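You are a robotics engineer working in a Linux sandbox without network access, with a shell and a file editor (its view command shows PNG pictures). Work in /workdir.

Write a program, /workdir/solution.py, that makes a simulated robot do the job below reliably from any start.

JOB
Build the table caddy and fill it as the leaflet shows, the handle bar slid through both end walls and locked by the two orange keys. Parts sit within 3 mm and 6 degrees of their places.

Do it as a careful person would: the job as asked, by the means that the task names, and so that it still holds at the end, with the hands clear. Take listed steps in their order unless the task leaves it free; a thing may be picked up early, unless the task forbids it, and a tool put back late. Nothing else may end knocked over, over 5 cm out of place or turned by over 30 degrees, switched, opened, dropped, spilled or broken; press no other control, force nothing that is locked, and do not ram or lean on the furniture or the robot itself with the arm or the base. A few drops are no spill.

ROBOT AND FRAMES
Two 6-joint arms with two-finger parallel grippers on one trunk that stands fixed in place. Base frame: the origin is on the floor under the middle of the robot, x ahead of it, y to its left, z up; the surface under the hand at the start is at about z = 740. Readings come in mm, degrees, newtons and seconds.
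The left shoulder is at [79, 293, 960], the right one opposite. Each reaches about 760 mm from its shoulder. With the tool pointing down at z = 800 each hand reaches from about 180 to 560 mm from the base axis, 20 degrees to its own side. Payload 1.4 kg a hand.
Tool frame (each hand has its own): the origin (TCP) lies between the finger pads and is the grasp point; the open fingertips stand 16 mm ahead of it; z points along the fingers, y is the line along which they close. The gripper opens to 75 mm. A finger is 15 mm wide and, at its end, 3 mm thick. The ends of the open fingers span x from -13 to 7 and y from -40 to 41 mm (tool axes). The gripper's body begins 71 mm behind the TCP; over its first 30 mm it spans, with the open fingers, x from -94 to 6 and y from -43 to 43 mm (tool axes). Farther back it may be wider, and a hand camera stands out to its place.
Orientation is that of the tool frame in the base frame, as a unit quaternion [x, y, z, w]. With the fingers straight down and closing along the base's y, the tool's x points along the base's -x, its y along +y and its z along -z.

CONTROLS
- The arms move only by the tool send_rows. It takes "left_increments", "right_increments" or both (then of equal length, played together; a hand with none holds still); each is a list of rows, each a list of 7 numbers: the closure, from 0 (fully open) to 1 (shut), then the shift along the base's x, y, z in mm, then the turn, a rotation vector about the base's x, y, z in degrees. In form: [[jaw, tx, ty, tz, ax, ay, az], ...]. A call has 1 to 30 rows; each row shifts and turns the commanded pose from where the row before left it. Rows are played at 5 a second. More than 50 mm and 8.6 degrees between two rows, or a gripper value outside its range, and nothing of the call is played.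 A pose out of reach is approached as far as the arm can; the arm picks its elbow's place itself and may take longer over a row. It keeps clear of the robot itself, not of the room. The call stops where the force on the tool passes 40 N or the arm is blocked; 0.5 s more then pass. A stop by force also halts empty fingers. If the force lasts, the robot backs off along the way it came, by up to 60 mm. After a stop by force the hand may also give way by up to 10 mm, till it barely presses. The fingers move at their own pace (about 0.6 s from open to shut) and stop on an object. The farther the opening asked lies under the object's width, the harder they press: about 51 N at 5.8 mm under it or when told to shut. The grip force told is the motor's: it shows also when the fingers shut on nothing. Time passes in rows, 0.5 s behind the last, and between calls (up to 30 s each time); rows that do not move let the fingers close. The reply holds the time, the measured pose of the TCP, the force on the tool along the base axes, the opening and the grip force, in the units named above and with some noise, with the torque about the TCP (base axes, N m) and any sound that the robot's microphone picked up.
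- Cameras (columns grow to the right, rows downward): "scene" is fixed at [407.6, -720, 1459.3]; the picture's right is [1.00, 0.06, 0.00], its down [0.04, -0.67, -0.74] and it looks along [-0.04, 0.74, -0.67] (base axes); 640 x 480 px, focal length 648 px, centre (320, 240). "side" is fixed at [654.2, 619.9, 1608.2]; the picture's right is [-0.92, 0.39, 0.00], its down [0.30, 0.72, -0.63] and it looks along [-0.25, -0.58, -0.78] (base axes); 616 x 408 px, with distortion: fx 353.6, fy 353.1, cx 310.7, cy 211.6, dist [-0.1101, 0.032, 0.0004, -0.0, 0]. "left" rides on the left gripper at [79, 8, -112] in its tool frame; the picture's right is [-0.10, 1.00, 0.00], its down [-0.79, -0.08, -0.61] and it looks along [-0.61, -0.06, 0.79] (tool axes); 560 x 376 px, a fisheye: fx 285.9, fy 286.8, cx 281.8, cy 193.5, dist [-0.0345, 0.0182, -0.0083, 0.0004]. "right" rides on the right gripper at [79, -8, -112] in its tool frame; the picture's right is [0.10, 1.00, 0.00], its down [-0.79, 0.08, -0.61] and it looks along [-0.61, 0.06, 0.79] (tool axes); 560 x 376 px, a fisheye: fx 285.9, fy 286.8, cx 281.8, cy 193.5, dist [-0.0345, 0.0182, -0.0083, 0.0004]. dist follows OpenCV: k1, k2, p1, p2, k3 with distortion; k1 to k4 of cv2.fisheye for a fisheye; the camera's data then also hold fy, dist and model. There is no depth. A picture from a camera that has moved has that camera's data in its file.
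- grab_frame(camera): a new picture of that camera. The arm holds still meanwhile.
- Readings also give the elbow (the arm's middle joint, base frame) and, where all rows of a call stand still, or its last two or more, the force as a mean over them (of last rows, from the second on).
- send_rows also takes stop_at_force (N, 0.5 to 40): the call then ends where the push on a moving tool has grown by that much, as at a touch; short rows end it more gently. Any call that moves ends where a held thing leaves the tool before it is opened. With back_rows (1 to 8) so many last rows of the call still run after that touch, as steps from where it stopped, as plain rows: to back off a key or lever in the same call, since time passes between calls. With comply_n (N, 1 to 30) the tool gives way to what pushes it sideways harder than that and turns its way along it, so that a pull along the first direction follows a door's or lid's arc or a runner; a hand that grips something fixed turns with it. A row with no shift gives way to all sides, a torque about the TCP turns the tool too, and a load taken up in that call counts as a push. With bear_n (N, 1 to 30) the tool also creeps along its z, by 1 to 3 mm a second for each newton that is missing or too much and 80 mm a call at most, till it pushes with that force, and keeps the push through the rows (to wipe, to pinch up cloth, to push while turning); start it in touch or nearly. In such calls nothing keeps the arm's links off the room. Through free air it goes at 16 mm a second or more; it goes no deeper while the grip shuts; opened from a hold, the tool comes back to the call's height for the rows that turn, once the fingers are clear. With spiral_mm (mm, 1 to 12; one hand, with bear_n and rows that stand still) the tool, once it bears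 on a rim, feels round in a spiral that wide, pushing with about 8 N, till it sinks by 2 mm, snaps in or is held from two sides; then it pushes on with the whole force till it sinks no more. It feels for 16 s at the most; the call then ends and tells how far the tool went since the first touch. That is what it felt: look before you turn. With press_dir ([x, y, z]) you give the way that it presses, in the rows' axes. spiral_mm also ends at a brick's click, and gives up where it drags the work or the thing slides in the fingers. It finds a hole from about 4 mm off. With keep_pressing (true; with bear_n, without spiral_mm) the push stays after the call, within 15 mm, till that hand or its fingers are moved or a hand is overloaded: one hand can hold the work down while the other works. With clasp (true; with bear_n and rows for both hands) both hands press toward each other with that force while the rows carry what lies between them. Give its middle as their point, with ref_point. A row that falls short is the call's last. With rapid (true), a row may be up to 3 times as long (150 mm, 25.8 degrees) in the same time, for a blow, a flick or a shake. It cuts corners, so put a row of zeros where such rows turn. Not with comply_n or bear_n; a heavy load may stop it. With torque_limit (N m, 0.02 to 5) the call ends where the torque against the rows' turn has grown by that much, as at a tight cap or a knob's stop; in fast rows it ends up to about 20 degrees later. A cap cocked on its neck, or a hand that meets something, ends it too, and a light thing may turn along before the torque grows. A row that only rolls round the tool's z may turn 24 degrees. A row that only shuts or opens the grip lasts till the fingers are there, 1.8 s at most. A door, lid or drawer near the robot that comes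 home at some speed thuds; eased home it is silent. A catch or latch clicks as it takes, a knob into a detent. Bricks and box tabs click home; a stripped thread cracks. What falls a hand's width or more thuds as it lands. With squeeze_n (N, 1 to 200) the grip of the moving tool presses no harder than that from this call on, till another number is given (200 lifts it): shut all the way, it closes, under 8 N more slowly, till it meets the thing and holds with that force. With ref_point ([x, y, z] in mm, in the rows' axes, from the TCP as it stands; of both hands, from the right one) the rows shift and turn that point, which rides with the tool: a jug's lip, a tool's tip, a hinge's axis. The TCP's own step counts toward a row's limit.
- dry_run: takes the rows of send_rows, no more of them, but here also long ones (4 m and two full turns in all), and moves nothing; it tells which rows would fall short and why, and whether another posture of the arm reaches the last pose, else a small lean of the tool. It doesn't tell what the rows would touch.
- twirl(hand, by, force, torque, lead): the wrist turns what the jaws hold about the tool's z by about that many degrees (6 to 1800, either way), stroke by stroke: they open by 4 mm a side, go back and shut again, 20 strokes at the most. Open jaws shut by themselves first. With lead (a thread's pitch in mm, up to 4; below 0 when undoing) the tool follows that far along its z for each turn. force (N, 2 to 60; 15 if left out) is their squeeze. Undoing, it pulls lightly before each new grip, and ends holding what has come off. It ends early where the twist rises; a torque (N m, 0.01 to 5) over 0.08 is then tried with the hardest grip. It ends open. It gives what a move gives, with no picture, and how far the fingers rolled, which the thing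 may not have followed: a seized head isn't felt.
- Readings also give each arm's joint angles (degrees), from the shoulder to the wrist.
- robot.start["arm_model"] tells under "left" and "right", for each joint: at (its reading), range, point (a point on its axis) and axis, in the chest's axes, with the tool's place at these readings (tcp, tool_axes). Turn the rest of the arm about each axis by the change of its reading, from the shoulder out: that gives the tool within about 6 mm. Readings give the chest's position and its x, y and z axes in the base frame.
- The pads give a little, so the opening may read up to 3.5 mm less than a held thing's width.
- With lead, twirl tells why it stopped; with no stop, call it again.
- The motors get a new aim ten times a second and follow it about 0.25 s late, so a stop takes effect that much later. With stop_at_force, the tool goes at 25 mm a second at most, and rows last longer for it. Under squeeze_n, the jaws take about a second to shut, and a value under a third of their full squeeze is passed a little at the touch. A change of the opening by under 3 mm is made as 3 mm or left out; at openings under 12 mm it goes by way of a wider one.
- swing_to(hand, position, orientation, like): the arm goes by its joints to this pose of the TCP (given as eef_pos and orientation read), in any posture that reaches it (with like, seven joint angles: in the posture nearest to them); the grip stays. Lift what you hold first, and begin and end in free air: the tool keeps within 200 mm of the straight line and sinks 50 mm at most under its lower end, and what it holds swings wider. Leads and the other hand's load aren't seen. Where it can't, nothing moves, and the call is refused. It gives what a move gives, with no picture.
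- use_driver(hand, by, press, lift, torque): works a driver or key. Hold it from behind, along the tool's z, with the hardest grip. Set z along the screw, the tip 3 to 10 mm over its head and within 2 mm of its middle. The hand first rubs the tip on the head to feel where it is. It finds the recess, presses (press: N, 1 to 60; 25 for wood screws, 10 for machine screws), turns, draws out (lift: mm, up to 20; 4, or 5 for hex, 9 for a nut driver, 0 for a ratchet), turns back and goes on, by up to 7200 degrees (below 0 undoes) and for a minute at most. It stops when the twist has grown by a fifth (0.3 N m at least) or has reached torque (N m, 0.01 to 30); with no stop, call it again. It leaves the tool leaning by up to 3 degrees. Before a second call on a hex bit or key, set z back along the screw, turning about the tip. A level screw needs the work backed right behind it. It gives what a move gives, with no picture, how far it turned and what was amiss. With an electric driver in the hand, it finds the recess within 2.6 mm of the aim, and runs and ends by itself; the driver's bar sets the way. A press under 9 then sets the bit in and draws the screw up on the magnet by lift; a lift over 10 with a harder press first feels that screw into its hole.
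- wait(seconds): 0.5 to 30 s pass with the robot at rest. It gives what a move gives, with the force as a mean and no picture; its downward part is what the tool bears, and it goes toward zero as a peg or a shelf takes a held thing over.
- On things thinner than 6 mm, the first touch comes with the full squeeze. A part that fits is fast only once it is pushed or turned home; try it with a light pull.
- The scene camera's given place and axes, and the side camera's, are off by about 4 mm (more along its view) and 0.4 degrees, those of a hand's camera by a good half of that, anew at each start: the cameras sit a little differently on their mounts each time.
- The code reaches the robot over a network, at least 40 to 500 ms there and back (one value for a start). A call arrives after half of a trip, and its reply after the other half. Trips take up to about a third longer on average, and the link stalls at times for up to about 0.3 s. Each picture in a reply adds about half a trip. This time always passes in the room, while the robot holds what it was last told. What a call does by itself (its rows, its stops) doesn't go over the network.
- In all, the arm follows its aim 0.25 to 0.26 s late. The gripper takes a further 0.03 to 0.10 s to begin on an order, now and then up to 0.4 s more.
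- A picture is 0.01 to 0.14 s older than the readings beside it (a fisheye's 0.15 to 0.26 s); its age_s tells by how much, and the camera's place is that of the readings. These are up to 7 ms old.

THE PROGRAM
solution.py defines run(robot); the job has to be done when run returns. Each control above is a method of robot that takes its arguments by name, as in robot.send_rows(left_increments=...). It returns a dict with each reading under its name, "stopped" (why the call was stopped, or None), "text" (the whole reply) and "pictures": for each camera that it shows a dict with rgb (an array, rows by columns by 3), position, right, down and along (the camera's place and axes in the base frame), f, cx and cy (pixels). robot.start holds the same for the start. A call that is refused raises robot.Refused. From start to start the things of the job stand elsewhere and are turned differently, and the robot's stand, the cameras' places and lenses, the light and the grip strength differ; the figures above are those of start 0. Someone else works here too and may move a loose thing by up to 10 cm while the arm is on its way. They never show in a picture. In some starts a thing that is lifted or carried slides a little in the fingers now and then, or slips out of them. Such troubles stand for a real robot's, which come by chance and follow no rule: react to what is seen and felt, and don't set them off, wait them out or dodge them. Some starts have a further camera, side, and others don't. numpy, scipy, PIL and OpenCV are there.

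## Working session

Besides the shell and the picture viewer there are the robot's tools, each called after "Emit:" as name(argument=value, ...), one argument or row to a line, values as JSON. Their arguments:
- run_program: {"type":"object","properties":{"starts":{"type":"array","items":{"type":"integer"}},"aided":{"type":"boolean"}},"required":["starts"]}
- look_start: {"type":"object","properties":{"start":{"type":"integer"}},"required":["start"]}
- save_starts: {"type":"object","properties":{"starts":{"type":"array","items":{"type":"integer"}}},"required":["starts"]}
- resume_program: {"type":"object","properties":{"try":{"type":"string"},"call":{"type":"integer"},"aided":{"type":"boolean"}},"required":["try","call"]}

Start 0 reads:
t: 0.0
left_eef_pos: [355.3, 174.4, 957.2]
left_orientation: [0.005, 1.0, -0.001, 0.004]
left_contact_force: [-0.8, -0.3, 0.4]
left_moment: [0.0, 0.0, -0.02]
left_gripper_width: 74.9
left_finger_force: 0.1
left_joint angles: [20.4, 19.5, 0.0, 86.8, 73.3, 90.0, 19.8]
left_elbow: [160.8, 262.1, 1209.0]
right_eef_pos: [314.3, -113.4, 957.6]
right_orientation: [-0.004, 1.0, 0.006, 0.002]
right_contact_force: [0.5, 0.4, -0.3]
right_moment: [0.01, -0.02, -0.02]
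right_gripper_width: 74.9
right_finger_force: 0.2
right_joint angles: [31.8, 17.2, 0.0, 89.7, 72.6, 89.5, 31.4]
right_elbow: [142.8, -248.0, 1212.0]
chest position: [0.1, -0.0, 960.0]
chest axes: [[1.0, 0.0, 0.0], [0.0, 1.0, 0.0], [0.0, 0.0, 1.0]]
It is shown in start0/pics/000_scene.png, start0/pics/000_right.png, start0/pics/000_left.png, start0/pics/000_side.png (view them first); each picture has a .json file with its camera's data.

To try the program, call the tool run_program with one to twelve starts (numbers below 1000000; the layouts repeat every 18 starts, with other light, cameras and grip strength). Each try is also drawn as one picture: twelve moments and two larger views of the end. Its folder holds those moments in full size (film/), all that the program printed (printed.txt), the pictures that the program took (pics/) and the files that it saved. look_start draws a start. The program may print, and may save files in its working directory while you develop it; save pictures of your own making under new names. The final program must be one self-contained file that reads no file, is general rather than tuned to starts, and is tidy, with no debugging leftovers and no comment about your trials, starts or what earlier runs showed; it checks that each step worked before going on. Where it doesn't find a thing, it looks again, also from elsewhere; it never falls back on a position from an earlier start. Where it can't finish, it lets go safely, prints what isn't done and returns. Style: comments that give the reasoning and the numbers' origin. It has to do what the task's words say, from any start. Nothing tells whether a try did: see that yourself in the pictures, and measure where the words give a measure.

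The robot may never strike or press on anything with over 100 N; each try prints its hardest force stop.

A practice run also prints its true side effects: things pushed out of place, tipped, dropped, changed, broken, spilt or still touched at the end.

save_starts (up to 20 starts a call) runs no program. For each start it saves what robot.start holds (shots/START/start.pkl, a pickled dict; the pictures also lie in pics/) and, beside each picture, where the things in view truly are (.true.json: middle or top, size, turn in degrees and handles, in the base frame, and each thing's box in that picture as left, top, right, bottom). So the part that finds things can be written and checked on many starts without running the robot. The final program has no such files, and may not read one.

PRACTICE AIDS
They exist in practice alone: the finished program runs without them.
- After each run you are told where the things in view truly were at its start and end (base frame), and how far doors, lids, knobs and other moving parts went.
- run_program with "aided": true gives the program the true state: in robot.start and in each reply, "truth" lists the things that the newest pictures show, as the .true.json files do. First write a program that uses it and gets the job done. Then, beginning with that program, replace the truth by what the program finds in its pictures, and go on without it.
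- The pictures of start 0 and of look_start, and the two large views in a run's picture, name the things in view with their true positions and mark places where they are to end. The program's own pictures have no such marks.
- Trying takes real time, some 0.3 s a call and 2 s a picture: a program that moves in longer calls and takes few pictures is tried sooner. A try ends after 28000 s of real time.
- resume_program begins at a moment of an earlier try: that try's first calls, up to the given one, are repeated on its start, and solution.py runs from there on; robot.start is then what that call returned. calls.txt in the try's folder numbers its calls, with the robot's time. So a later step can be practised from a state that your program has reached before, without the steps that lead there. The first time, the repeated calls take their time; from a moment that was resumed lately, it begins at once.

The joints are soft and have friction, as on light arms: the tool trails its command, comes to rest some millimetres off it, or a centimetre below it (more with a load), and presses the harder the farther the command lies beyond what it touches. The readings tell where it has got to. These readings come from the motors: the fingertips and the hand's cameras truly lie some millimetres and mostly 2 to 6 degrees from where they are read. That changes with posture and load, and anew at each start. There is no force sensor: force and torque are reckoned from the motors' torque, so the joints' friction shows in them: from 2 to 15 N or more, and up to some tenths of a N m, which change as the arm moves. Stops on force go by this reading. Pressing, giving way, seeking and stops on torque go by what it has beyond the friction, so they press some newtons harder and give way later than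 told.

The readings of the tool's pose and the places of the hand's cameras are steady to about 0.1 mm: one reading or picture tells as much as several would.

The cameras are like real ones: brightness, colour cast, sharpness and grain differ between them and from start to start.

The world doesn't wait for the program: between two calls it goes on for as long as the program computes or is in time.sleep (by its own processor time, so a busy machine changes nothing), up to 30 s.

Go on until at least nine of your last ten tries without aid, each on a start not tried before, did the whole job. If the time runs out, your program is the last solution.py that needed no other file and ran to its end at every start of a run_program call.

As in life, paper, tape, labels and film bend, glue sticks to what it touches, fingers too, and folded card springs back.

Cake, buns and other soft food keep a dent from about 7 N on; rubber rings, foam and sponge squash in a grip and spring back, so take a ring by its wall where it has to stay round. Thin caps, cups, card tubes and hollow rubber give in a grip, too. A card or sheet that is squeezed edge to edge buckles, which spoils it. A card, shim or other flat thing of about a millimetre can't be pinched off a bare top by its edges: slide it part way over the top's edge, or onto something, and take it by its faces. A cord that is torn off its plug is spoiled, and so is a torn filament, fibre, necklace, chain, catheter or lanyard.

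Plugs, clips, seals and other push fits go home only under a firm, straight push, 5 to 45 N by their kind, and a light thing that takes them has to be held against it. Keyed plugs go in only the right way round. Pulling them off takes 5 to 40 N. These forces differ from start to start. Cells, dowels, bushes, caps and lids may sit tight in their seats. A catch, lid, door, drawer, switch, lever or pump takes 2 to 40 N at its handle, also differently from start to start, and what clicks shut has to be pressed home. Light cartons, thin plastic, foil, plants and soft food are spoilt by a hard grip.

```bash
cd /workdir; ls -laR . | head -60; for f in start0/pics/*.json; do echo $f; cat $f; echo; done; nproc; free -g; python3 -V; pip list 2>/dev/null | head -60
```

```text
.:
total 16
drwxr-xr-x  4 agent agent 4096 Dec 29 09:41 .
drwxr-xr-x 22 root  root  4096 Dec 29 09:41 ..
drwxr-xr-x  2 agent agent 4096 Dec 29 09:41 pics
drwxr-xr-x  3 agent agent 4096 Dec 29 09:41 start0

./pics:
total 8
drwxr-xr-x 2 agent agent 4096 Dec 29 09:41 .
drwxr-xr-x 4 agent agent 4096 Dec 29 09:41 ..

./start0:
total 12
drwxr-xr-x 3 agent agent 4096 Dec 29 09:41 .
drwxr-xr-x 4 agent agent 4096 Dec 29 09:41 ..
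drwxr-xr-x 2 agent agent 4096 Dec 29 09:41 pics

./start0/pics:
total 1432
drwxr-xr-x 2 agent agent   4096 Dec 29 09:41 .
drwxr-xr-x 3 agent agent   4096 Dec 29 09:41 ..
-rw-r--r-- 1 agent agent    275 Jan  1  1970 000_left.json
-rw-r--r-- 1 agent agent 296473 Jan  1  1970 000_left.png
-rw-r--r-- 1 agent agent    272 Jan  1  1970 000_right.json
-rw-r--r-- 1 agent agent 324069 Jan  1  1970 000_right.png
-rw-r--r-- 1 agent agent    196 Jan  1  1970 000_scene.json
-rw-r--r-- 1 agent agent 428522 Jan  1  1970 000_scene.png
-rw-r--r-- 1 agent agent    270 Jan  1  1970 000_side.json
-rw-r--r-- 1 agent agent 382220 Jan  1  1970 000_side.png
start0/pics/000_left.json
{"position": [275.4, 183.0, 1069.3], "right": [0.1074, 0.9942, -0.0012], "down": [0.7816, -0.0837, 0.6182], "along": [0.6145, -0.0673, -0.7861], "f": 285.9, "cx": 281.8, "cy": 193.5, "fy": 286.8, "dist": [-0.0345, 0.0182, -0.0083, 0.0004], "model": "fisheye", "age_s": 0.226}
start0/pics/000_right.json
{"position": [234.6, -123.6, 1068.9], "right": [-0.1046, 0.9945, 0.0109], "down": [0.784, 0.0758, 0.6161], "along": [0.6119, 0.073, -0.7876], "f": 285.9, "cx": 281.8, "cy": 193.5, "fy": 286.8, "dist": [-0.0345, 0.0182, -0.0083, 0.0004], "model": "fisheye", "age_s": 0.179}
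start0/pics/000_scene.json
{"position": [407.6, -720.0, 1459.3], "right": [0.9984, 0.0566, 0.0], "down": [0.0381, -0.6722, -0.7394], "along": [-0.0419, 0.7382, -0.6733], "f": 648.4, "cx": 320.0, "cy": 240.0, "age_s": 0.095}
start0/pics/000_side.json
{"position": [654.2, 619.9, 1608.2], "right": [-0.9206, 0.3905, 0.0], "down": [0.3036, 0.7157, -0.6289], "along": [-0.2456, -0.579, -0.7775], "f": 353.6, "cx": 310.7, "cy": 211.6, "fy": 353.1, "dist": [-0.1101, 0.032, 0.0004, -0.0, 0], "model": "radial", "age_s": 0.092}
2
               total        used        free      shared  buff/cache   available
Mem:               3           0           3           0           0           3
Swap:              0           0           0
Python 3.13.15
```

View /workdir/start0/pics/000_scene.png

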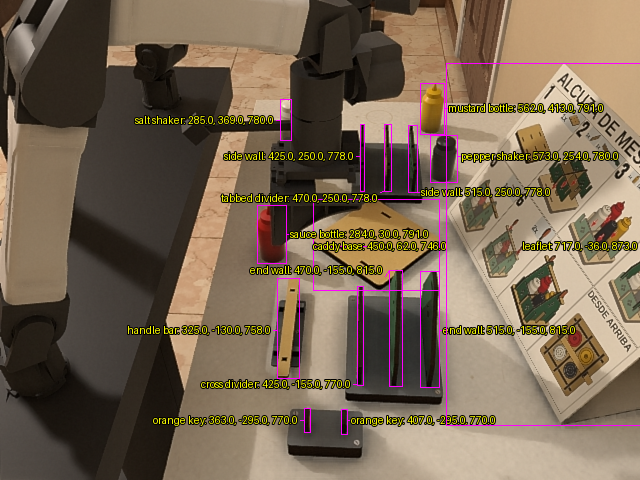

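View /workdir/start0/pics/000_right.png

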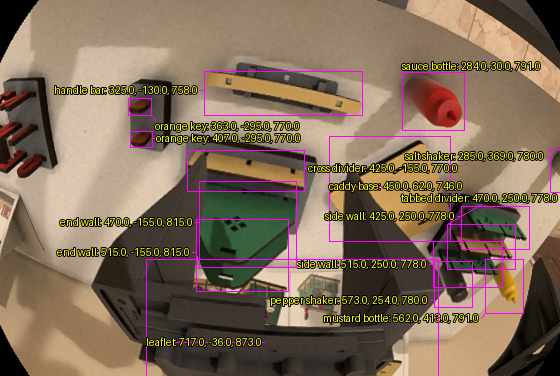

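View /workdir/start0/pics/000_left.png

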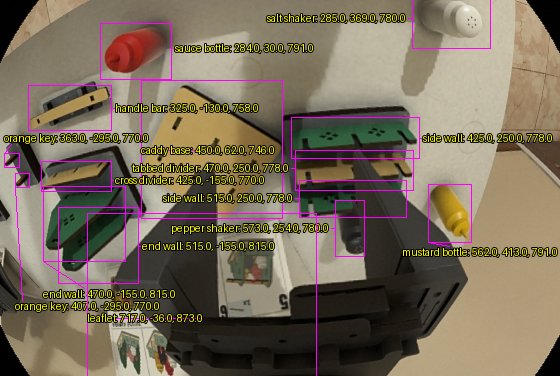

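View /workdir/start0/pics/000_side.png

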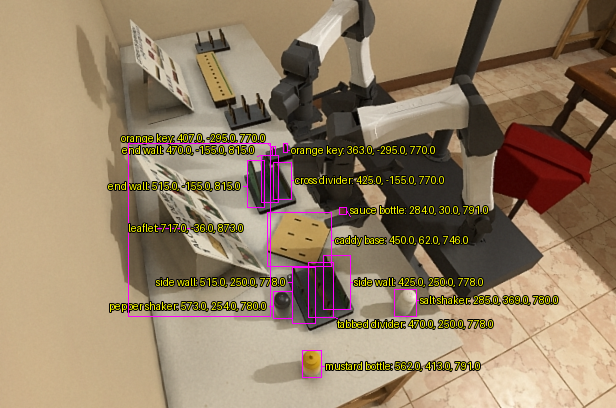

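Emit:
save_starts(
  starts=[0,1,2,3,4,5,6,7,8,9,10,11,12,13,14,15,16,17],
)

```text
shots/0: start.pkl, pics/000_scene.true.json, pics/000_right.true.json, pics/000_left.true.json, pics/000_side.true.json
shots/1: start.pkl, pics/000_scene.true.json, pics/000_right.true.json, pics/000_left.true.json, pics/000_side.true.json
shots/2: start.pkl, pics/000_scene.true.json, pics/000_right.true.json, pics/000_left.true.json, pics/000_side.true.json
shots/3: start.pkl, pics/000_scene.true.json, pics/000_right.true.json, pics/000_left.true.json, pics/000_side.true.json
shots/4: start.pkl, pics/000_scene.true.json, pics/000_right.true.json, pics/000_left.true.json, pics/000_side.true.json
shots/5: start.pkl, pics/000_scene.true.json, pics/000_right.true.json, pics/000_left.true.json, pics/000_side.true.json
shots/6: start.pkl, pics/000_scene.true.json, pics/000_right.true.json, pics/000_left.true.json, pics/000_side.true.json
shots/7: start.pkl, pics/000_scene.true.json, pics/000_right.true.json, pics/000_left.true.json, pics/000_side.true.json
shots/8: start.pkl, pics/000_scene.true.json, pics/000_right.true.json, pics/000_left.true.json, pics/000_side.true.json
shots/9: start.pkl, pics/000_scene.true.json, pics/000_right.true.json, pics/000_left.true.json, pics/000_side.true.json
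shots/10: start.pkl, pics/000_scene.true.json, pics/000_right.true.json, pics/000_left.true.json, pics/000_side.true.json
shots/11: start.pkl, pics/000_scene.true.json, pics/000_right.true.json, pics/000_left.true.json, pics/000_side.true.json
shots/12: start.pkl, pics/000_scene.true.json, pics/000_right.true.json, pics/000_left.true.json, pics/000_side.true.json
shots/13: start.pkl, pics/000_scene.true.json, pics/000_right.true.json, pics/000_left.true.json, pics/000_side.true.json
shots/14: start.pkl, pics/000_scene.true.json, pics/000_right.true.json, pics/000_left.true.json, pics/000_side.true.json
shots/15: start.pkl, pics/000_scene.true.json, pics/000_right.true.json, pics/000_left.true.json, pics/000_side.true.json
shots/16: start.pkl, pics/000_scene.true.json, pics/000_right.true.json, pics/000_left.true.json, pics/000_side.true.json
shots/17: start.pkl, pics/000_scene.true.json, pics/000_right.true.json, pics/000_left.true.json, pics/000_side.true.json
```

```bash
cd /workdir; ls -R shots | head -40; ls pics | head; python3 -c "
import numpy, scipy, cv2, PIL; print(numpy.__version__, scipy.__version__, cv2.__version__, PIL.__version__)"; python3 -c "import matplotlib" ; which gcc g++ cc
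```

```text
shots:
0
1
10
11
12
13
14
15
16
17
2
3
4
5
6
7
8
9

shots/0:
pics
start.pkl

shots/0/pics:
000_left.json
000_left.png
000_left.true.json
000_right.json
000_right.png
000_right.true.json
000_scene.json
000_scene.png
000_scene.true.json
000_side.json
000_side.png
000_side.true.json

shots/1:
pics
2.3.5 1.16.1 4.12.0 12.3.0Traceback (most recent call last):
  File "<string>", line 1, in <module>
    import matplotlib
ModuleNotFoundError: No module named 'matplotlib'
which: no gcc in (/usr/local/sbin:/usr/local/bin:/usr/sbin:/usr/bin:/sbin:/bin)
which: no g++ in (/usr/local/sbin:/usr/local/bin:/usr/sbin:/usr/bin:/sbin:/bin)
which: no cc in (/usr/local/sbin:/usr/local/bin:/usr/sbin:/usr/bin:/sbin:/bin)
```

```bash
cd /workdir; cat shots/0/pics/000_scene.true.json; echo; python3 -c "
import pickle
d=pickle.load(open('shots/0/start.pkl','rb'))
for k,v in d.items():
    if k=='pictures':
        for c,p in v.items(): print(c,{a:(b.shape if a=='rgb' else b) for a,b in p.items()})
    else: print(k,repr(v))
"
```

```text
{"time_s": 0.0, "things": [{"name": "caddy base", "centre": [450.0, 62.0, 746.0], "size": [150.0, 150.0, 12.0], "yaw": 137.0, "tilt": 0, "foot_top_z": [740.0, 752.0], "box": [313, 199, 439, 290]}, {"name": "side wall", "centre": [425.0, 250.0, 778.0], "size": [140.0, 6.0, 57.0], "yaw": -90.0, "tilt": 0, "foot_top_z": [749.0, 806.0], "box": [360, 124, 364, 191]}, {"name": "side wall", "centre": [515.0, 250.0, 778.0], "size": [140.0, 6.0, 57.0], "yaw": -90.0, "tilt": 0, "foot_top_z": [749.0, 806.0], "box": [408, 125, 417, 192]}, {"name": "tabbed divider", "centre": [470.0, 250.0, 778.0], "size": [140.0, 6.0, 57.0], "yaw": -90.0, "tilt": 0, "foot_top_z": [749.0, 806.0], "box": [384, 124, 391, 191]}, {"name": "cross divider", "centre": [425.0, -155.0, 770.0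], "size": [140.0, 6.0, 48.0], "yaw": -90.0, "tilt": 0, "foot_top_z": [746.0, 794.0], "box": [357, 286, 363, 385]}, {"name": "end wall", "centre": [470.0, -155.0, 815.0], "size": [140.0, 6.0, 138.0], "yaw": -90.0, "tilt": 0, "foot_top_z": [746.0, 884.0], "box": [389, 270, 402, 386]}, {"name": "end wall", "centre": [515.0, -155.0, 815.0], "size": [140.0, 6.0, 138.0], "yaw": -90.0, "tilt": 0, "foot_top_z": [746.0, 884.0], "box": [420, 271, 439, 387]}, {"name": "handle bar", "centre": [325.0, -130.0, 758.0], "size": [178.0, 16.0, 6.0], "yaw": -90.0, "tilt": 0, "foot_top_z": [755.0, 761.0], "box": [277, 278, 299, 378]}, {"name": "orange key", "centre": [363.0, -295.0, 770.0], "size": [20.0, 6.0, 47.0], "yaw": -90.0, "tilt": 0, "foot_top_z": [747.0, 794.0], "box": [304, 408, 310, 432]}, {"name": "orange key", "centre": [407.0, -295.0, 770.0], "size": [20.0, 6.0, 47.0], "yaw": -90.0, "tilt": 0, "foot_top_z": [747.0, 794.0], "box": [341, 409, 347, 434]}, {"name": "salt shaker", "centre": [285.0, 369.0, 780.0], "size": [42.0, 42.0, 81.0], "yaw": -113.0, "tilt": 0, "foot_top_z": [740.0, 821.0], "box": [280, 99, 291, 140]}, {"name": "pepper shaker", "centre": [573.0, 254.0, 780.0], "size": [42.0, 42.0, 81.0], "yaw": -10.0, "tilt": 0, "foot_top_z": [740.0, 821.0], "box": [430, 135, 457, 182]}, {"name": "sauce bottle", "centre": [284.0, 30.0, 791.0], "size": [42.0, 42.0, 102.0], "yaw": 45.0, "tilt": 0, "foot_top_z": [740.0, 842.0], "box": [257, 205, 286, 263]}, {"name": "mustard bottle", "centre": [562.0, 413.0, 791.0], "size": [42.0, 42.0, 102.0], "yaw": -79.0, "tilt": 0, "foot_top_z": [740.0, 842.0], "box": [420, 83, 444, 134]}, {"name": "leaflet", "centre": [717.0, -36.0, 873.0], "size": [420.0, 193.0, 265.0], "yaw": -75.0, "tilt": 0, "foot_top_z": [740.0, 1005.0], "box": [446, 63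, 640, 425]}]}
stopped None
text 't: 0.0\nleft_eef_pos: [355.3, 174.4, 957.2]\nleft_orientation: [0.005, 1.0, -0.001, 0.004]\nleft_contact_force: [-0.8, -0.3, 0.4]\nleft_moment: [0.0, 0.0, -0.02]\nleft_gripper_width: 74.9\nleft_finger_force: 0.1\nleft_joint angles: [20.4, 19.5, 0.0, 86.8, 73.3, 90.0, 19.8]\nleft_elbow: [160.8, 262.1, 1209.0]\nright_eef_pos: [314.3, -113.4, 957.6]\nright_orientation: [-0.004, 1.0, 0.006, 0.002]\nright_contact_force: [0.5, 0.4, -0.3]\nright_moment: [0.01, -0.02, -0.02]\nright_gripper_width: 74.9\nright_finger_force: 0.2\nright_joint angles: [31.8, 17.2, 0.0, 89.7, 72.6, 89.5, 31.4]\nright_elbow: [142.8, -248.0, 1212.0]\nchest position: [0.1, -0.0, 960.0]\nchest axes: [[1.0, 0.0, 0.0], [0.0, 1.0, 0.0], [0.0, 0.0, 1.0]]'
t 0.0
left_eef_pos [355.3, 174.4, 957.2]
left_orientation [0.005, 1.0, -0.001, 0.004]
left_contact_force [-0.8, -0.3, 0.4]
left_moment [0.0, 0.0, -0.02]
left_gripper_width 74.9
left_finger_force 0.1
left_joint angles [20.4, 19.5, 0.0, 86.8, 73.3, 90.0, 19.8]
left_elbow [160.8, 262.1, 1209.0]
right_eef_pos [314.3, -113.4, 957.6]
right_orientation [-0.004, 1.0, 0.006, 0.002]
right_contact_force [0.5, 0.4, -0.3]
right_moment [0.01, -0.02, -0.02]
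right_gripper_width 74.9
right_finger_force 0.2
right_joint angles [31.8, 17.2, 0.0, 89.7, 72.6, 89.5, 31.4]
right_elbow [142.8, -248.0, 1212.0]
chest position [0.1, -0.0, 960.0]
chest axes [[1.0, 0.0, 0.0], [0.0, 1.0, 0.0], [0.0, 0.0, 1.0]]
scene {'position': array([ 407.6, -720. , 1459.3]), 'right': array([0.9984, 0.0566, 0.    ]), 'down': array([ 0.0381, -0.6722, -0.7394]), 'along': array([-0.0419,  0.7382, -0.6733]), 'f': 648.4, 'cx': 320.0, 'cy': 240.0, 'age_s': 0.095, 'rgb': (480, 640, 3)}
right {'position': array([ 234.6, -123.6, 1068.9]), 'right': array([-0.1046,  0.9945,  0.0109]), 'down': array([0.784 , 0.0758, 0.6161]), 'along': array([ 0.6119,  0.073 , -0.7876]), 'f': 285.9, 'cx': 281.8, 'cy': 193.5, 'fy': 286.8, 'dist': array([-0.0345,  0.0182, -0.0083,  0.0004]), 'model': 'fisheye', 'age_s': 0.179, 'rgb': (376, 560, 3)}
left {'position': array([ 275.4,  183. , 1069.3]), 'right': array([ 0.1074,  0.9942, -0.0012]), 'down': array([ 0.7816, -0.0837,  0.6182]), 'along': array([ 0.6145, -0.0673, -0.7861]), 'f': 285.9, 'cx': 281.8, 'cy': 193.5, 'fy': 286.8, 'dist': array([-0.0345,  0.0182, -0.0083,  0.0004]), 'model': 'fisheye', 'age_s': 0.226, 'rgb': (376, 560, 3)}
side {'position': array([ 654.2,  619.9, 1608.2]), 'right': array([-0.9206,  0.3905,  0.    ]), 'down': array([ 0.3036,  0.7157, -0.6289]), 'along': array([-0.2456, -0.579 , -0.7775]), 'f': 353.6, 'cx': 310.7, 'cy': 211.6, 'fy': 353.1, 'dist': array([-0.1101,  0.032 ,  0.0004, -0.    ,  0.    ]), 'model': 'radial', 'age_s': 0.092, 'rgb': (408, 616, 3)}
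arm_model {'left': {'at': [20.39, 19.53, 0.0, 86.75, 73.32, 90.0, 19.8], 'range': [[-148.0, 173.0], [-88.0, 118.0], [0.0, 0.0], [2.0, 175.0], [-88.0, 88.0], [2.0, 178.0], [-118.0, 118.0]], 'point': [[60.0, 300.0, -40.9], [78.7, 293.0, 0.0], [78.7, 293.0, 0.0], [161.5, 262.2, 248.8], [397.7, 174.4, 237.7], [435.2, 160.5, 164.0], [398.4, 174.2, 128.4]], 'axis': [[0.0, 0.0, -1.0], [0.3485, 0.9373, 0.0], [0.0, 0.0, 0.0], [0.3485, 0.9373, 0.0], [0.3485, 0.9373, 0.0], [0.9373, -0.3485, 0.0069], [-0.0065, 0.0023, 1.0]], 'slides': [False, False, False, False, False, False, False], 'tcp': [355.2, 174.3, -2.9], 'tool_axes': [[-0.9999, 0.0104, -0.0065], [0.0104, 0.9999, -0.0023], [0.0065, -0.0023, -1.0]]}, 'right': {'at': [31.85, 17.22, 0.0, 89.73, 72.57, 89.54, 31.45], 'range': [[-148.0, 173.0], [-88.0, 118.0], [0.0, 0.0], [2.0, 175.0], [-88.0, 88.0], [2.0, 178.0], [-118.0, 118.0]], 'point': [[60.0, -300.0, -40.9], [77.0, -289.4, 0.0], [77.0, -289.4, 0.0], [143.4, -248.2, 252.2], [357.3, -115.3, 238.1], [391.4, -94.1, 164.4], [357.9, -114.6, 128.8]], 'axis': [[0.0, 0.0, 1.0], [-0.5277, 0.8494, 0.0], [0.0, 0.0, 0.0], [-0.5277, 0.8494, 0.0], [-0.5277, 0.8494, 0.0], [-0.8494, -0.5277, -0.0083], [0.0028, 0.0112, -0.9999]], 'slides': [False, False, False, False, False, False, False], 'tcp': [314.3, -113.4, -2.3], 'tool_axes': [[-1.0, -0.007, -0.0029], [-0.007, 0.9999, 0.0112], [0.0028, 0.0112, -0.9999]]}}
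```

View /workdir/shots/0/pics/000_scene.png

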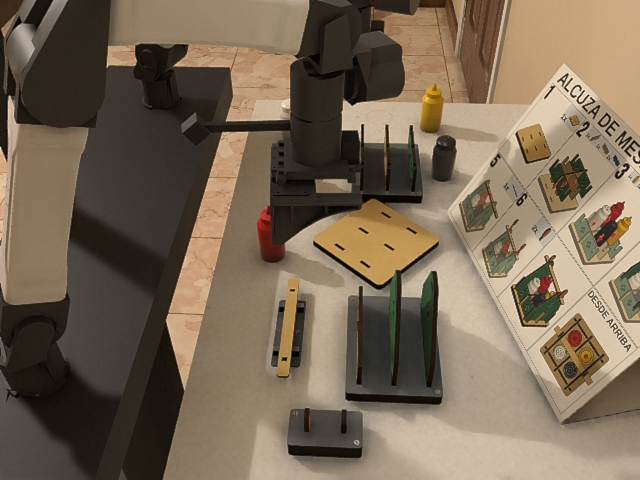

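```bash
cd /workdir; mkdir -p tmp; cat > tmp/m.py <<'E'
import json,glob,pickle,numpy as np
from PIL import Image
ims=[Image.open(f'shots/{i}/pics/000_scene.png').convert('RGB') for i in range(18)]
print([i.size for i in ims])
for k in range(2):
    M=Image.new('RGB',(640*3,480*3))
    for j in range(9): M.paste(ims[k*9+j],(640*(j%3),480*(j//3)))
    M.save(f'tmp/scenes{k}.png')
for i in range(18):
    th={}
    for c in ['scene','side','left','right']:
        try: d=json.load(open(f'shots/{i}/pics/000_{c}.true.json'))
        except: continue
        for t in d['things']:
            th[(t['name'],tuple(t['centre']))]=t
    d=pickle.load(open(f'shots/{i}/start.pkl','rb'))
    print(i, d['left_eef_pos'],d['right_eef_pos'],d['scene']['position'] if 'scene' in d else d['pictures']['scene']['position'], 'side' in d)
    print('   ','; '.join(f"{k[0].split()[0][:5]} {int(k[1][0])},{int(k[1][1])},{int(k[1][2])} {int(t['yaw'])}" for k,t in sorted(th.items())))
E
python3 tmp/m.py
```

```text
[(640, 480), (640, 480), (640, 480), (640, 480), (640, 480), (640, 480), (640, 480), (640, 480), (640, 480), (640, 480), (640, 480), (640, 480), (640, 480), (640, 480), (640, 480), (640, 480), (640, 480), (640, 480)]
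0 [355.3, 174.4, 957.2] [314.3, -113.4, 957.6] [ 407.6 -720.  1459.3] False
    caddy 450,62,746 137; cross 425,-155,770 -90; end 470,-155,815 -90; end 515,-155,815 -90; handl 325,-130,758 -90; leafl 717,-36,873 -75; musta 562,413,791 -79; orang 363,-295,770 -90; orang 407,-295,770 -90; peppe 573,254,780 -10; salt 285,369,780 -113; sauce 284,30,791 45; side 425,250,778 -90; side 515,250,778 -90; tabbe 470,250,778 -90
1 [280.8, 432.7, 958.3] [334.3, -210.7, 957.3] [-310.8  690.1 2272. ] False
    caddy 362,-34,746 -75; cross 475,-205,770 -90; end 520,-205,815 -90; end 565,-205,815 -90; handl 376,-175,758 -92; musta 360,403,791 55; orang 413,-345,770 -90; orang 457,-345,770 -90; peppe 324,263,780 -170; red 475,-590,783 -90; red 415,-590,783 -90; salt 587,-56,780 -56; sauce 509,34,791 -64; side 475,200,778 -90; side 565,200,778 -90; tabbe 520,200,778 -90
2 [253.9, 470.3, 956.0] [308.0, -129.8, 957.3] [ 809.5 -381.8 1564.3] False
    caddy 353,31,746 130; cross 475,-155,770 -90; end 520,-155,815 -90; end 565,-155,815 -90; handl 375,-130,758 -90; leafl 708,-44,873 -83; musta 398,323,791 -6; orang 413,-295,770 -90; orang 457,-295,770 -90; peppe 622,245,780 137; salt 546,405,780 41; sauce 357,231,791 12; side 475,250,778 -90; side 565,250,778 -90; tabbe 520,250,778 -90
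3 [279.7, 574.1, 957.5] [285.1, -418.3, 980.2] [ 754.4 -662.1 1514. ] False
    caddy 480,111,746 -34; cross 525,-105,770 -90; end 570,-105,815 -90; end 615,-105,815 -90; handl 425,-80,758 -90; musta 433,304,791 -62; orang 463,-245,770 -90; orang 507,-245,770 -90; peppe 417,509,780 44; red 465,-550,783 -90; red 465,-490,783 -90; salt 653,84,780 158; sauce 628,473,791 -154; side 525,300,778 -90; side 615,300,778 -90; tabbe 570,300,778 -90
4 [304.9, 137.9, 957.3] [358.8, -166.2, 957.6] [ 756.8 1006.5 1538.2] False
    caddy 339,6,746 180; cross 425,-205,770 -90; end 470,-205,815 -90; end 515,-205,815 -90; handl 325,-180,758 -90; leafl 723,84,873 -96; musta 429,376,791 -60; orang 363,-345,770 -90; orang 407,-345,770 -90; peppe 354,388,780 112; salt 255,154,780 157; sauce 256,274,791 112; side 425,200,778 -90; side 515,200,778 -90; tabbe 470,200,778 -90
5 [333.1, 215.5, 956.9] [319.9, -101.8, 957.1] [ 678.9  775.1 1388.6] False
    caddy 488,89,746 88; cross 425,-105,770 -90; end 470,-105,815 -90; end 515,-105,815 -90; handl 325,-80,758 -90; musta 345,312,791 62; orang 363,-245,770 -90; orang 407,-245,770 -90; peppe 288,388,780 34; red 425,-490,783 -90; red 365,-490,783 -90; salt 319,196,780 36; sauce 323,79,791 -144; side 425,300,778 -90; side 515,300,778 -90; tabbe 470,300,778 -90
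6 [288.2, 413.6, 954.3] [373.8, -216.4, 957.6] [-269.9  408.2 1414.4] False
    caddy 347,-86,746 24; cross 475,-255,770 -90; end 520,-255,815 -90; end 565,-255,815 -90; handl 375,-230,758 -90; leafl 748,-121,873 -76; musta 519,315,791 80; orang 413,-395,770 -90; orang 457,-395,770 -90; peppe 361,362,780 -102; salt 371,67,780 128; sauce 297,112,791 7; side 475,150,778 -90; side 565,150,778 -90; tabbe 520,150,778 -90
7 [305.8, 133.8, 957.2] [311.9, -119.7, 957.8] [ 678.9  934.7 1865.5] False
    caddy 470,97,746 106; cross 425,-105,770 -90; end 470,-105,815 -90; end 515,-105,815 -90; handl 325,-80,758 -90; musta 288,359,791 -95; orang 363,-245,770 -90; orang 407,-245,770 -90; peppe 566,234,780 6; red 425,-490,783 -90; red 365,-490,783 -90; salt 269,480,780 68; sauce 316,140,791 -169; side 425,300,778 -90; side 515,300,778 -90; tabbe 470,300,778 -90
8 [300.3, 554.2, 957.4] [326.0, -77.4, 957.5] [ 664.8 -584.7 1398.2] False
    caddy 330,71,746 79; cross 425,-105,770 -90; end 470,-105,815 -90; end 515,-105,815 -90; handl 325,-80,758 -90; musta 408,428,791 128; orang 363,-245,770 -90; orang 407,-245,770 -90; peppe 284,322,780 141; red 365,-490,783 -90; salt 267,507,780 -7; sauce 578,211,791 -166; side 425,300,778 -90; side 515,300,778 -90; tabbe 470,300,778 -90
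9 [373.7, 225.6, 957.2] [285.7, -417.7, 954.4] [  83.5  689.  1483. ] False
    caddy 610,126,746 176; cross 475,-105,770 -90; end 520,-105,815 -90; end 565,-105,815 -90; handl 375,-80,758 -90; musta 375,263,791 79; orang 413,-245,770 -90; orang 457,-245,770 -90; peppe 418,403,780 128; red 415,-550,783 -90; red 415,-490,783 -90; salt 379,106,780 -147; sauce 601,472,791 -4; side 475,300,778 -90; side 565,300,778 -90; tabbe 520,300,778 -90
10 [242.8, 481.6, 1014.5] [311.8, -123.2, 957.0] [ 617.1 -558.7 1353.7] False
    caddy 297,120,746 24; cross 425,-105,770 -90; end 470,-105,815 -90; end 515,-105,815 -90; handl 325,-80,758 -90; musta 350,343,791 119; orang 363,-245,770 -90; orang 407,-245,770 -90; peppe 269,263,780 23; red 425,-490,783 -90; red 365,-490,783 -90; salt 493,164,780 -96; sauce 441,68,791 -76; side 425,300,778 -90; side 515,300,778 -90; tabbe 470,300,778 -90
11 [255.4, 467.5, 997.3] [266.1, -457.5, 957.3] [ 170.1 -505.9 1682.8] False
    caddy 536,42,746 -117; cross 475,-155,770 -90; end 520,-155,815 -90; end 565,-155,815 -90; handl 375,-130,758 -90; musta 590,423,791 29; orang 413,-295,770 -90; orang 457,-295,770 -90; peppe 331,7,780 62; red 415,-600,783 -90; red 415,-540,783 -90; salt 619,349,780 -76; sauce 373,208,791 72; side 475,250,778 -90; side 565,250,778 -90; tabbe 520,250,778 -90
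12 [208.1, 513.4, 1020.1] [270.3, -52.2, 997.1] [ 278.5  673.8 1624.6] False
    caddy 493,153,746 -16; cross 475,-55,770 -90; end 520,-55,815 -90; end 565,-55,815 -90; handl 375,-30,758 -90; musta 325,529,791 93; orang 413,-195,770 -90; orang 457,-195,770 -90; peppe 428,298,780 -34; salt 632,394,780 161; sauce 346,424,791 -8; side 475,350,778 -90; side 565,350,778 -90; tabbe 520,350,778 -90
13 [322.6, 529.2, 956.5] [304.6, -136.7, 957.3] [ 831.6 -572.6 1449.2] False
    caddy 450,30,746 6; cross 525,-205,770 -90; end 570,-205,815 -90; end 615,-205,815 -90; handl 425,-180,758 -90; musta 512,343,791 -125; orang 463,-345,770 -90; orang 507,-345,770 -90; peppe 435,237,780 -85; salt 571,-22,780 -178; sauce 354,351,791 100; side 525,200,778 -90; side 615,200,778 -90; tabbe 570,200,778 -90
14 [255.1, 466.3, 956.0] [264.2, -455.5, 1009.9] [ 670.6  499.3 1636.7] False
    caddy 297,129,746 -124; cross 425,-255,770 -90; end 470,-255,815 -90; end 515,-255,815 -90; handl 325,-230,758 -90; musta 523,331,791 29; orang 363,-395,770 -90; orang 407,-395,770 -90; peppe 371,352,780 -83; red 425,-640,783 -90; red 365,-640,783 -90; salt 548,-85,780 -11; sauce 603,307,791 140; side 425,150,778 -90; side 515,150,778 -90; tabbe 470,150,778 -90
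15 [329.5, 218.6, 985.3] [279.2, -429.8, 955.4] [ 774.5 1053.  1714.8] False
    caddy 476,126,746 90; cross 475,-105,770 -90; end 520,-105,815 -90; end 565,-105,815 -90; handl 375,-80,758 -90; musta 422,512,791 60; orang 413,-245,770 -90; orang 457,-245,770 -90; peppe 473,430,780 121; red 415,-550,783 -90; red 415,-490,783 -90; salt 627,224,780 -158; sauce 322,206,791 -138; side 475,300,778 -90; side 565,300,778 -90; tabbe 520,300,778 -90
16 [225.6, 495.4, 1014.8] [318.9, -99.6, 957.7] [ 752.8  525.8 1657.6] False
    caddy 370,70,746 -174; cross 425,-105,770 -90; end 470,-105,815 -90; end 515,-105,815 -90; handl 325,-80,758 -90; musta 500,499,791 3; orang 363,-245,770 -90; orang 407,-245,770 -90; peppe 246,223,780 130; red 425,-490,783 -90; red 365,-490,783 -90; salt 248,-100,780 -163; sauce 351,392,791 55; side 425,300,778 -90; side 515,300,778 -90; tabbe 470,300,778 -90
17 [322.9, 230.9, 956.9] [283.5, -428.5, 984.8] [ 194.4 -434.  1712.1] False
    caddy 442,91,746 120; cross 525,-105,770 -90; end 570,-105,815 -90; end 615,-105,815 -90; handl 425,-80,758 -90; musta 341,414,791 169; orang 463,-245,770 -90; orang 507,-245,770 -90; peppe 502,500,780 -168; red 465,-550,783 -90; red 465,-490,783 -90; salt 615,116,780 86; sauce 353,328,791 92; side 525,300,778 -90; side 615,300,778 -90; tabbe 570,300,778 -90
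```

View /workdir/tmp/scenes0.png

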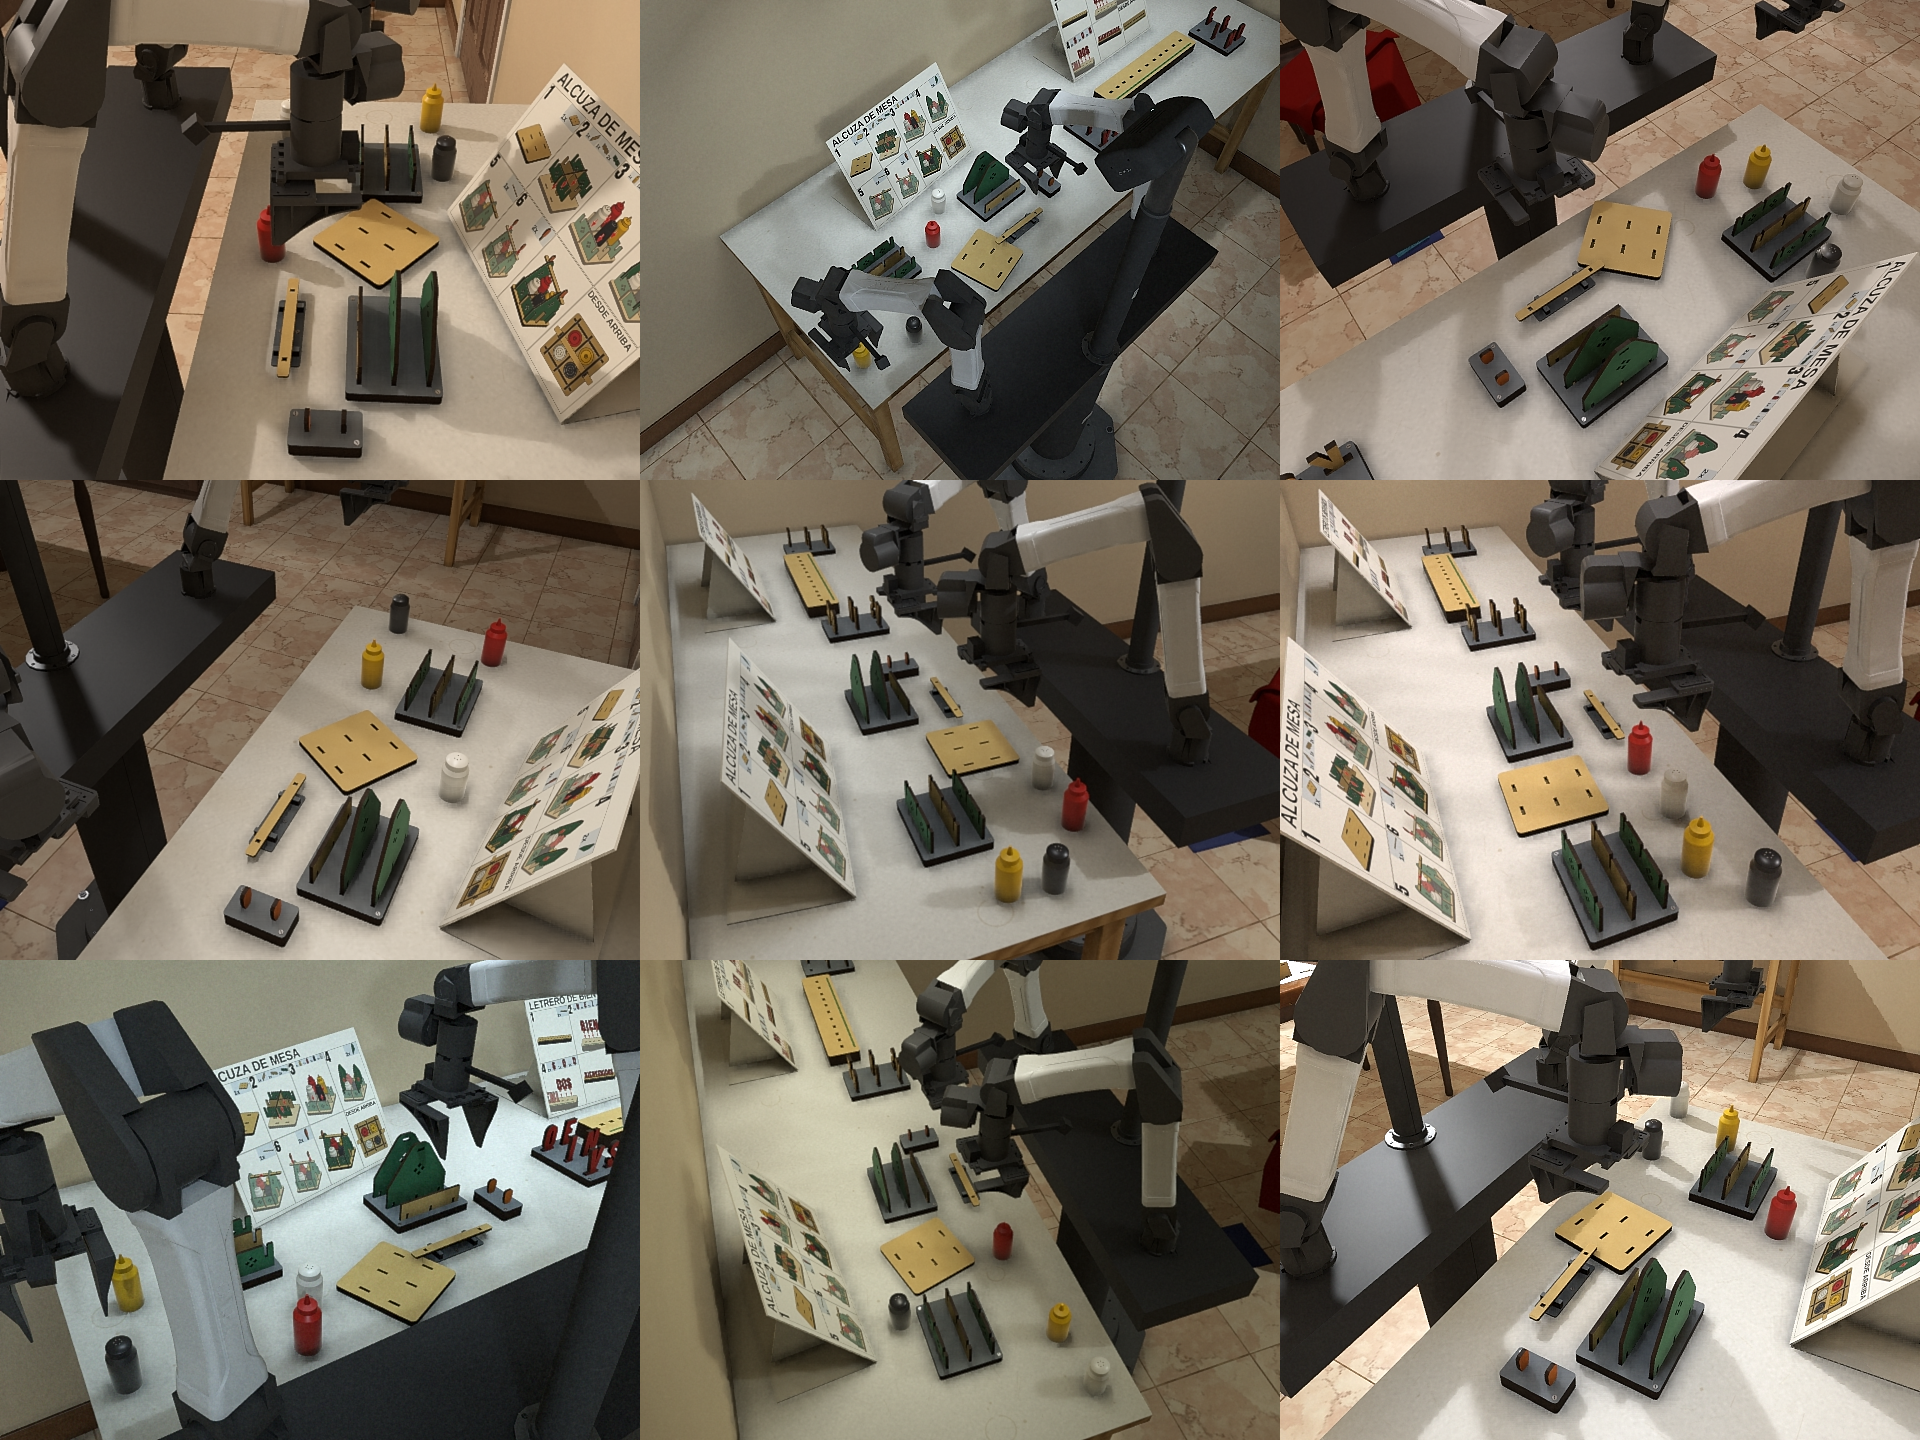

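View /workdir/tmp/scenes1.png

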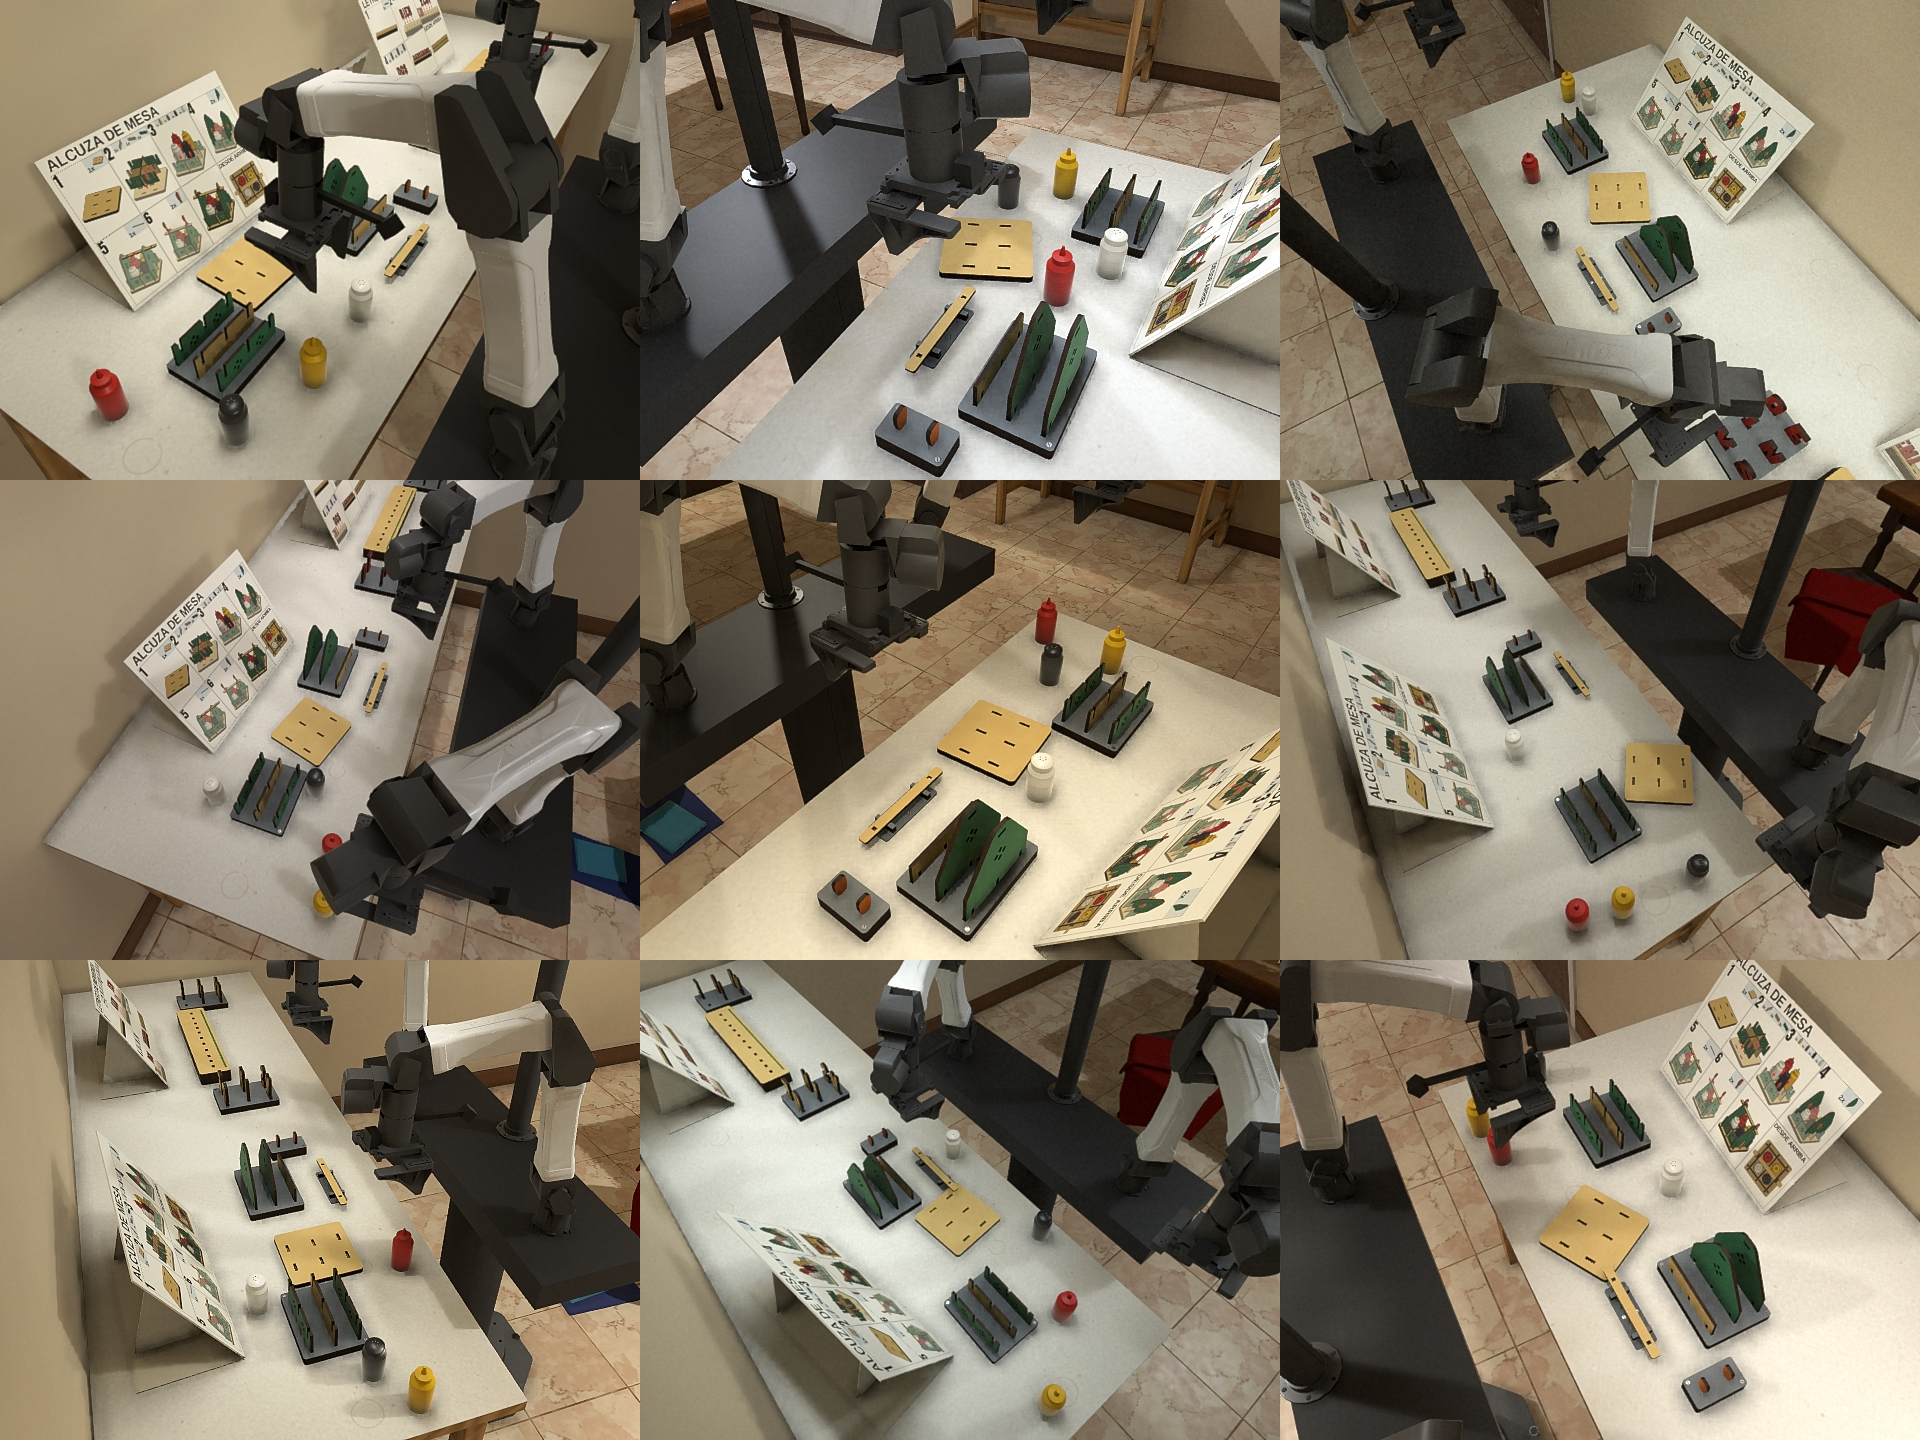

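Emit:
look_start(
  start=17,
)

```text
t: 0.0
left_eef_pos: [322.9, 230.9, 956.9]
left_orientation: [0.004, 1.0, 0.003, 0.004]
left_contact_force: [-0.4, 0.6, 1.1]
left_moment: [-0.02, -0.01, 0.06]
left_gripper_width: 74.9
left_finger_force: 0.0
left_joint angles: [13.0, 9.2, 0.0, 99.8, 70.6, 90.4, 12.6]
left_elbow: [120.0, 285.9, 1221.0]
right_eef_pos: [283.5, -428.5, 984.8]
right_orientation: [0.004, 1.0, -0.004, -0.001]
right_contact_force: [-0.1, 0.1, 0.3]
right_moment: [-0.01, -0.02, -0.02]
right_gripper_width: 74.9
right_finger_force: 0.1
right_joint angles: [-25.5, 5.3, 0.0, 98.0, 76.6, 90.4, -25.0]
right_elbow: [99.8, -319.1, 1222.9]
chest position: [0.1, 0.1, 960.0]
chest axes: [[1.0, 0.0004, 0.0], [-0.0004, 1.0, 0.0], [0.0, 0.0, 1.0]]
pictures: runs/002_start17/pics/000_scene.png, runs/002_start17/pics/000_right.png, runs/002_start17/pics/000_left.png, runs/002_start17/pics/000_side.png
```

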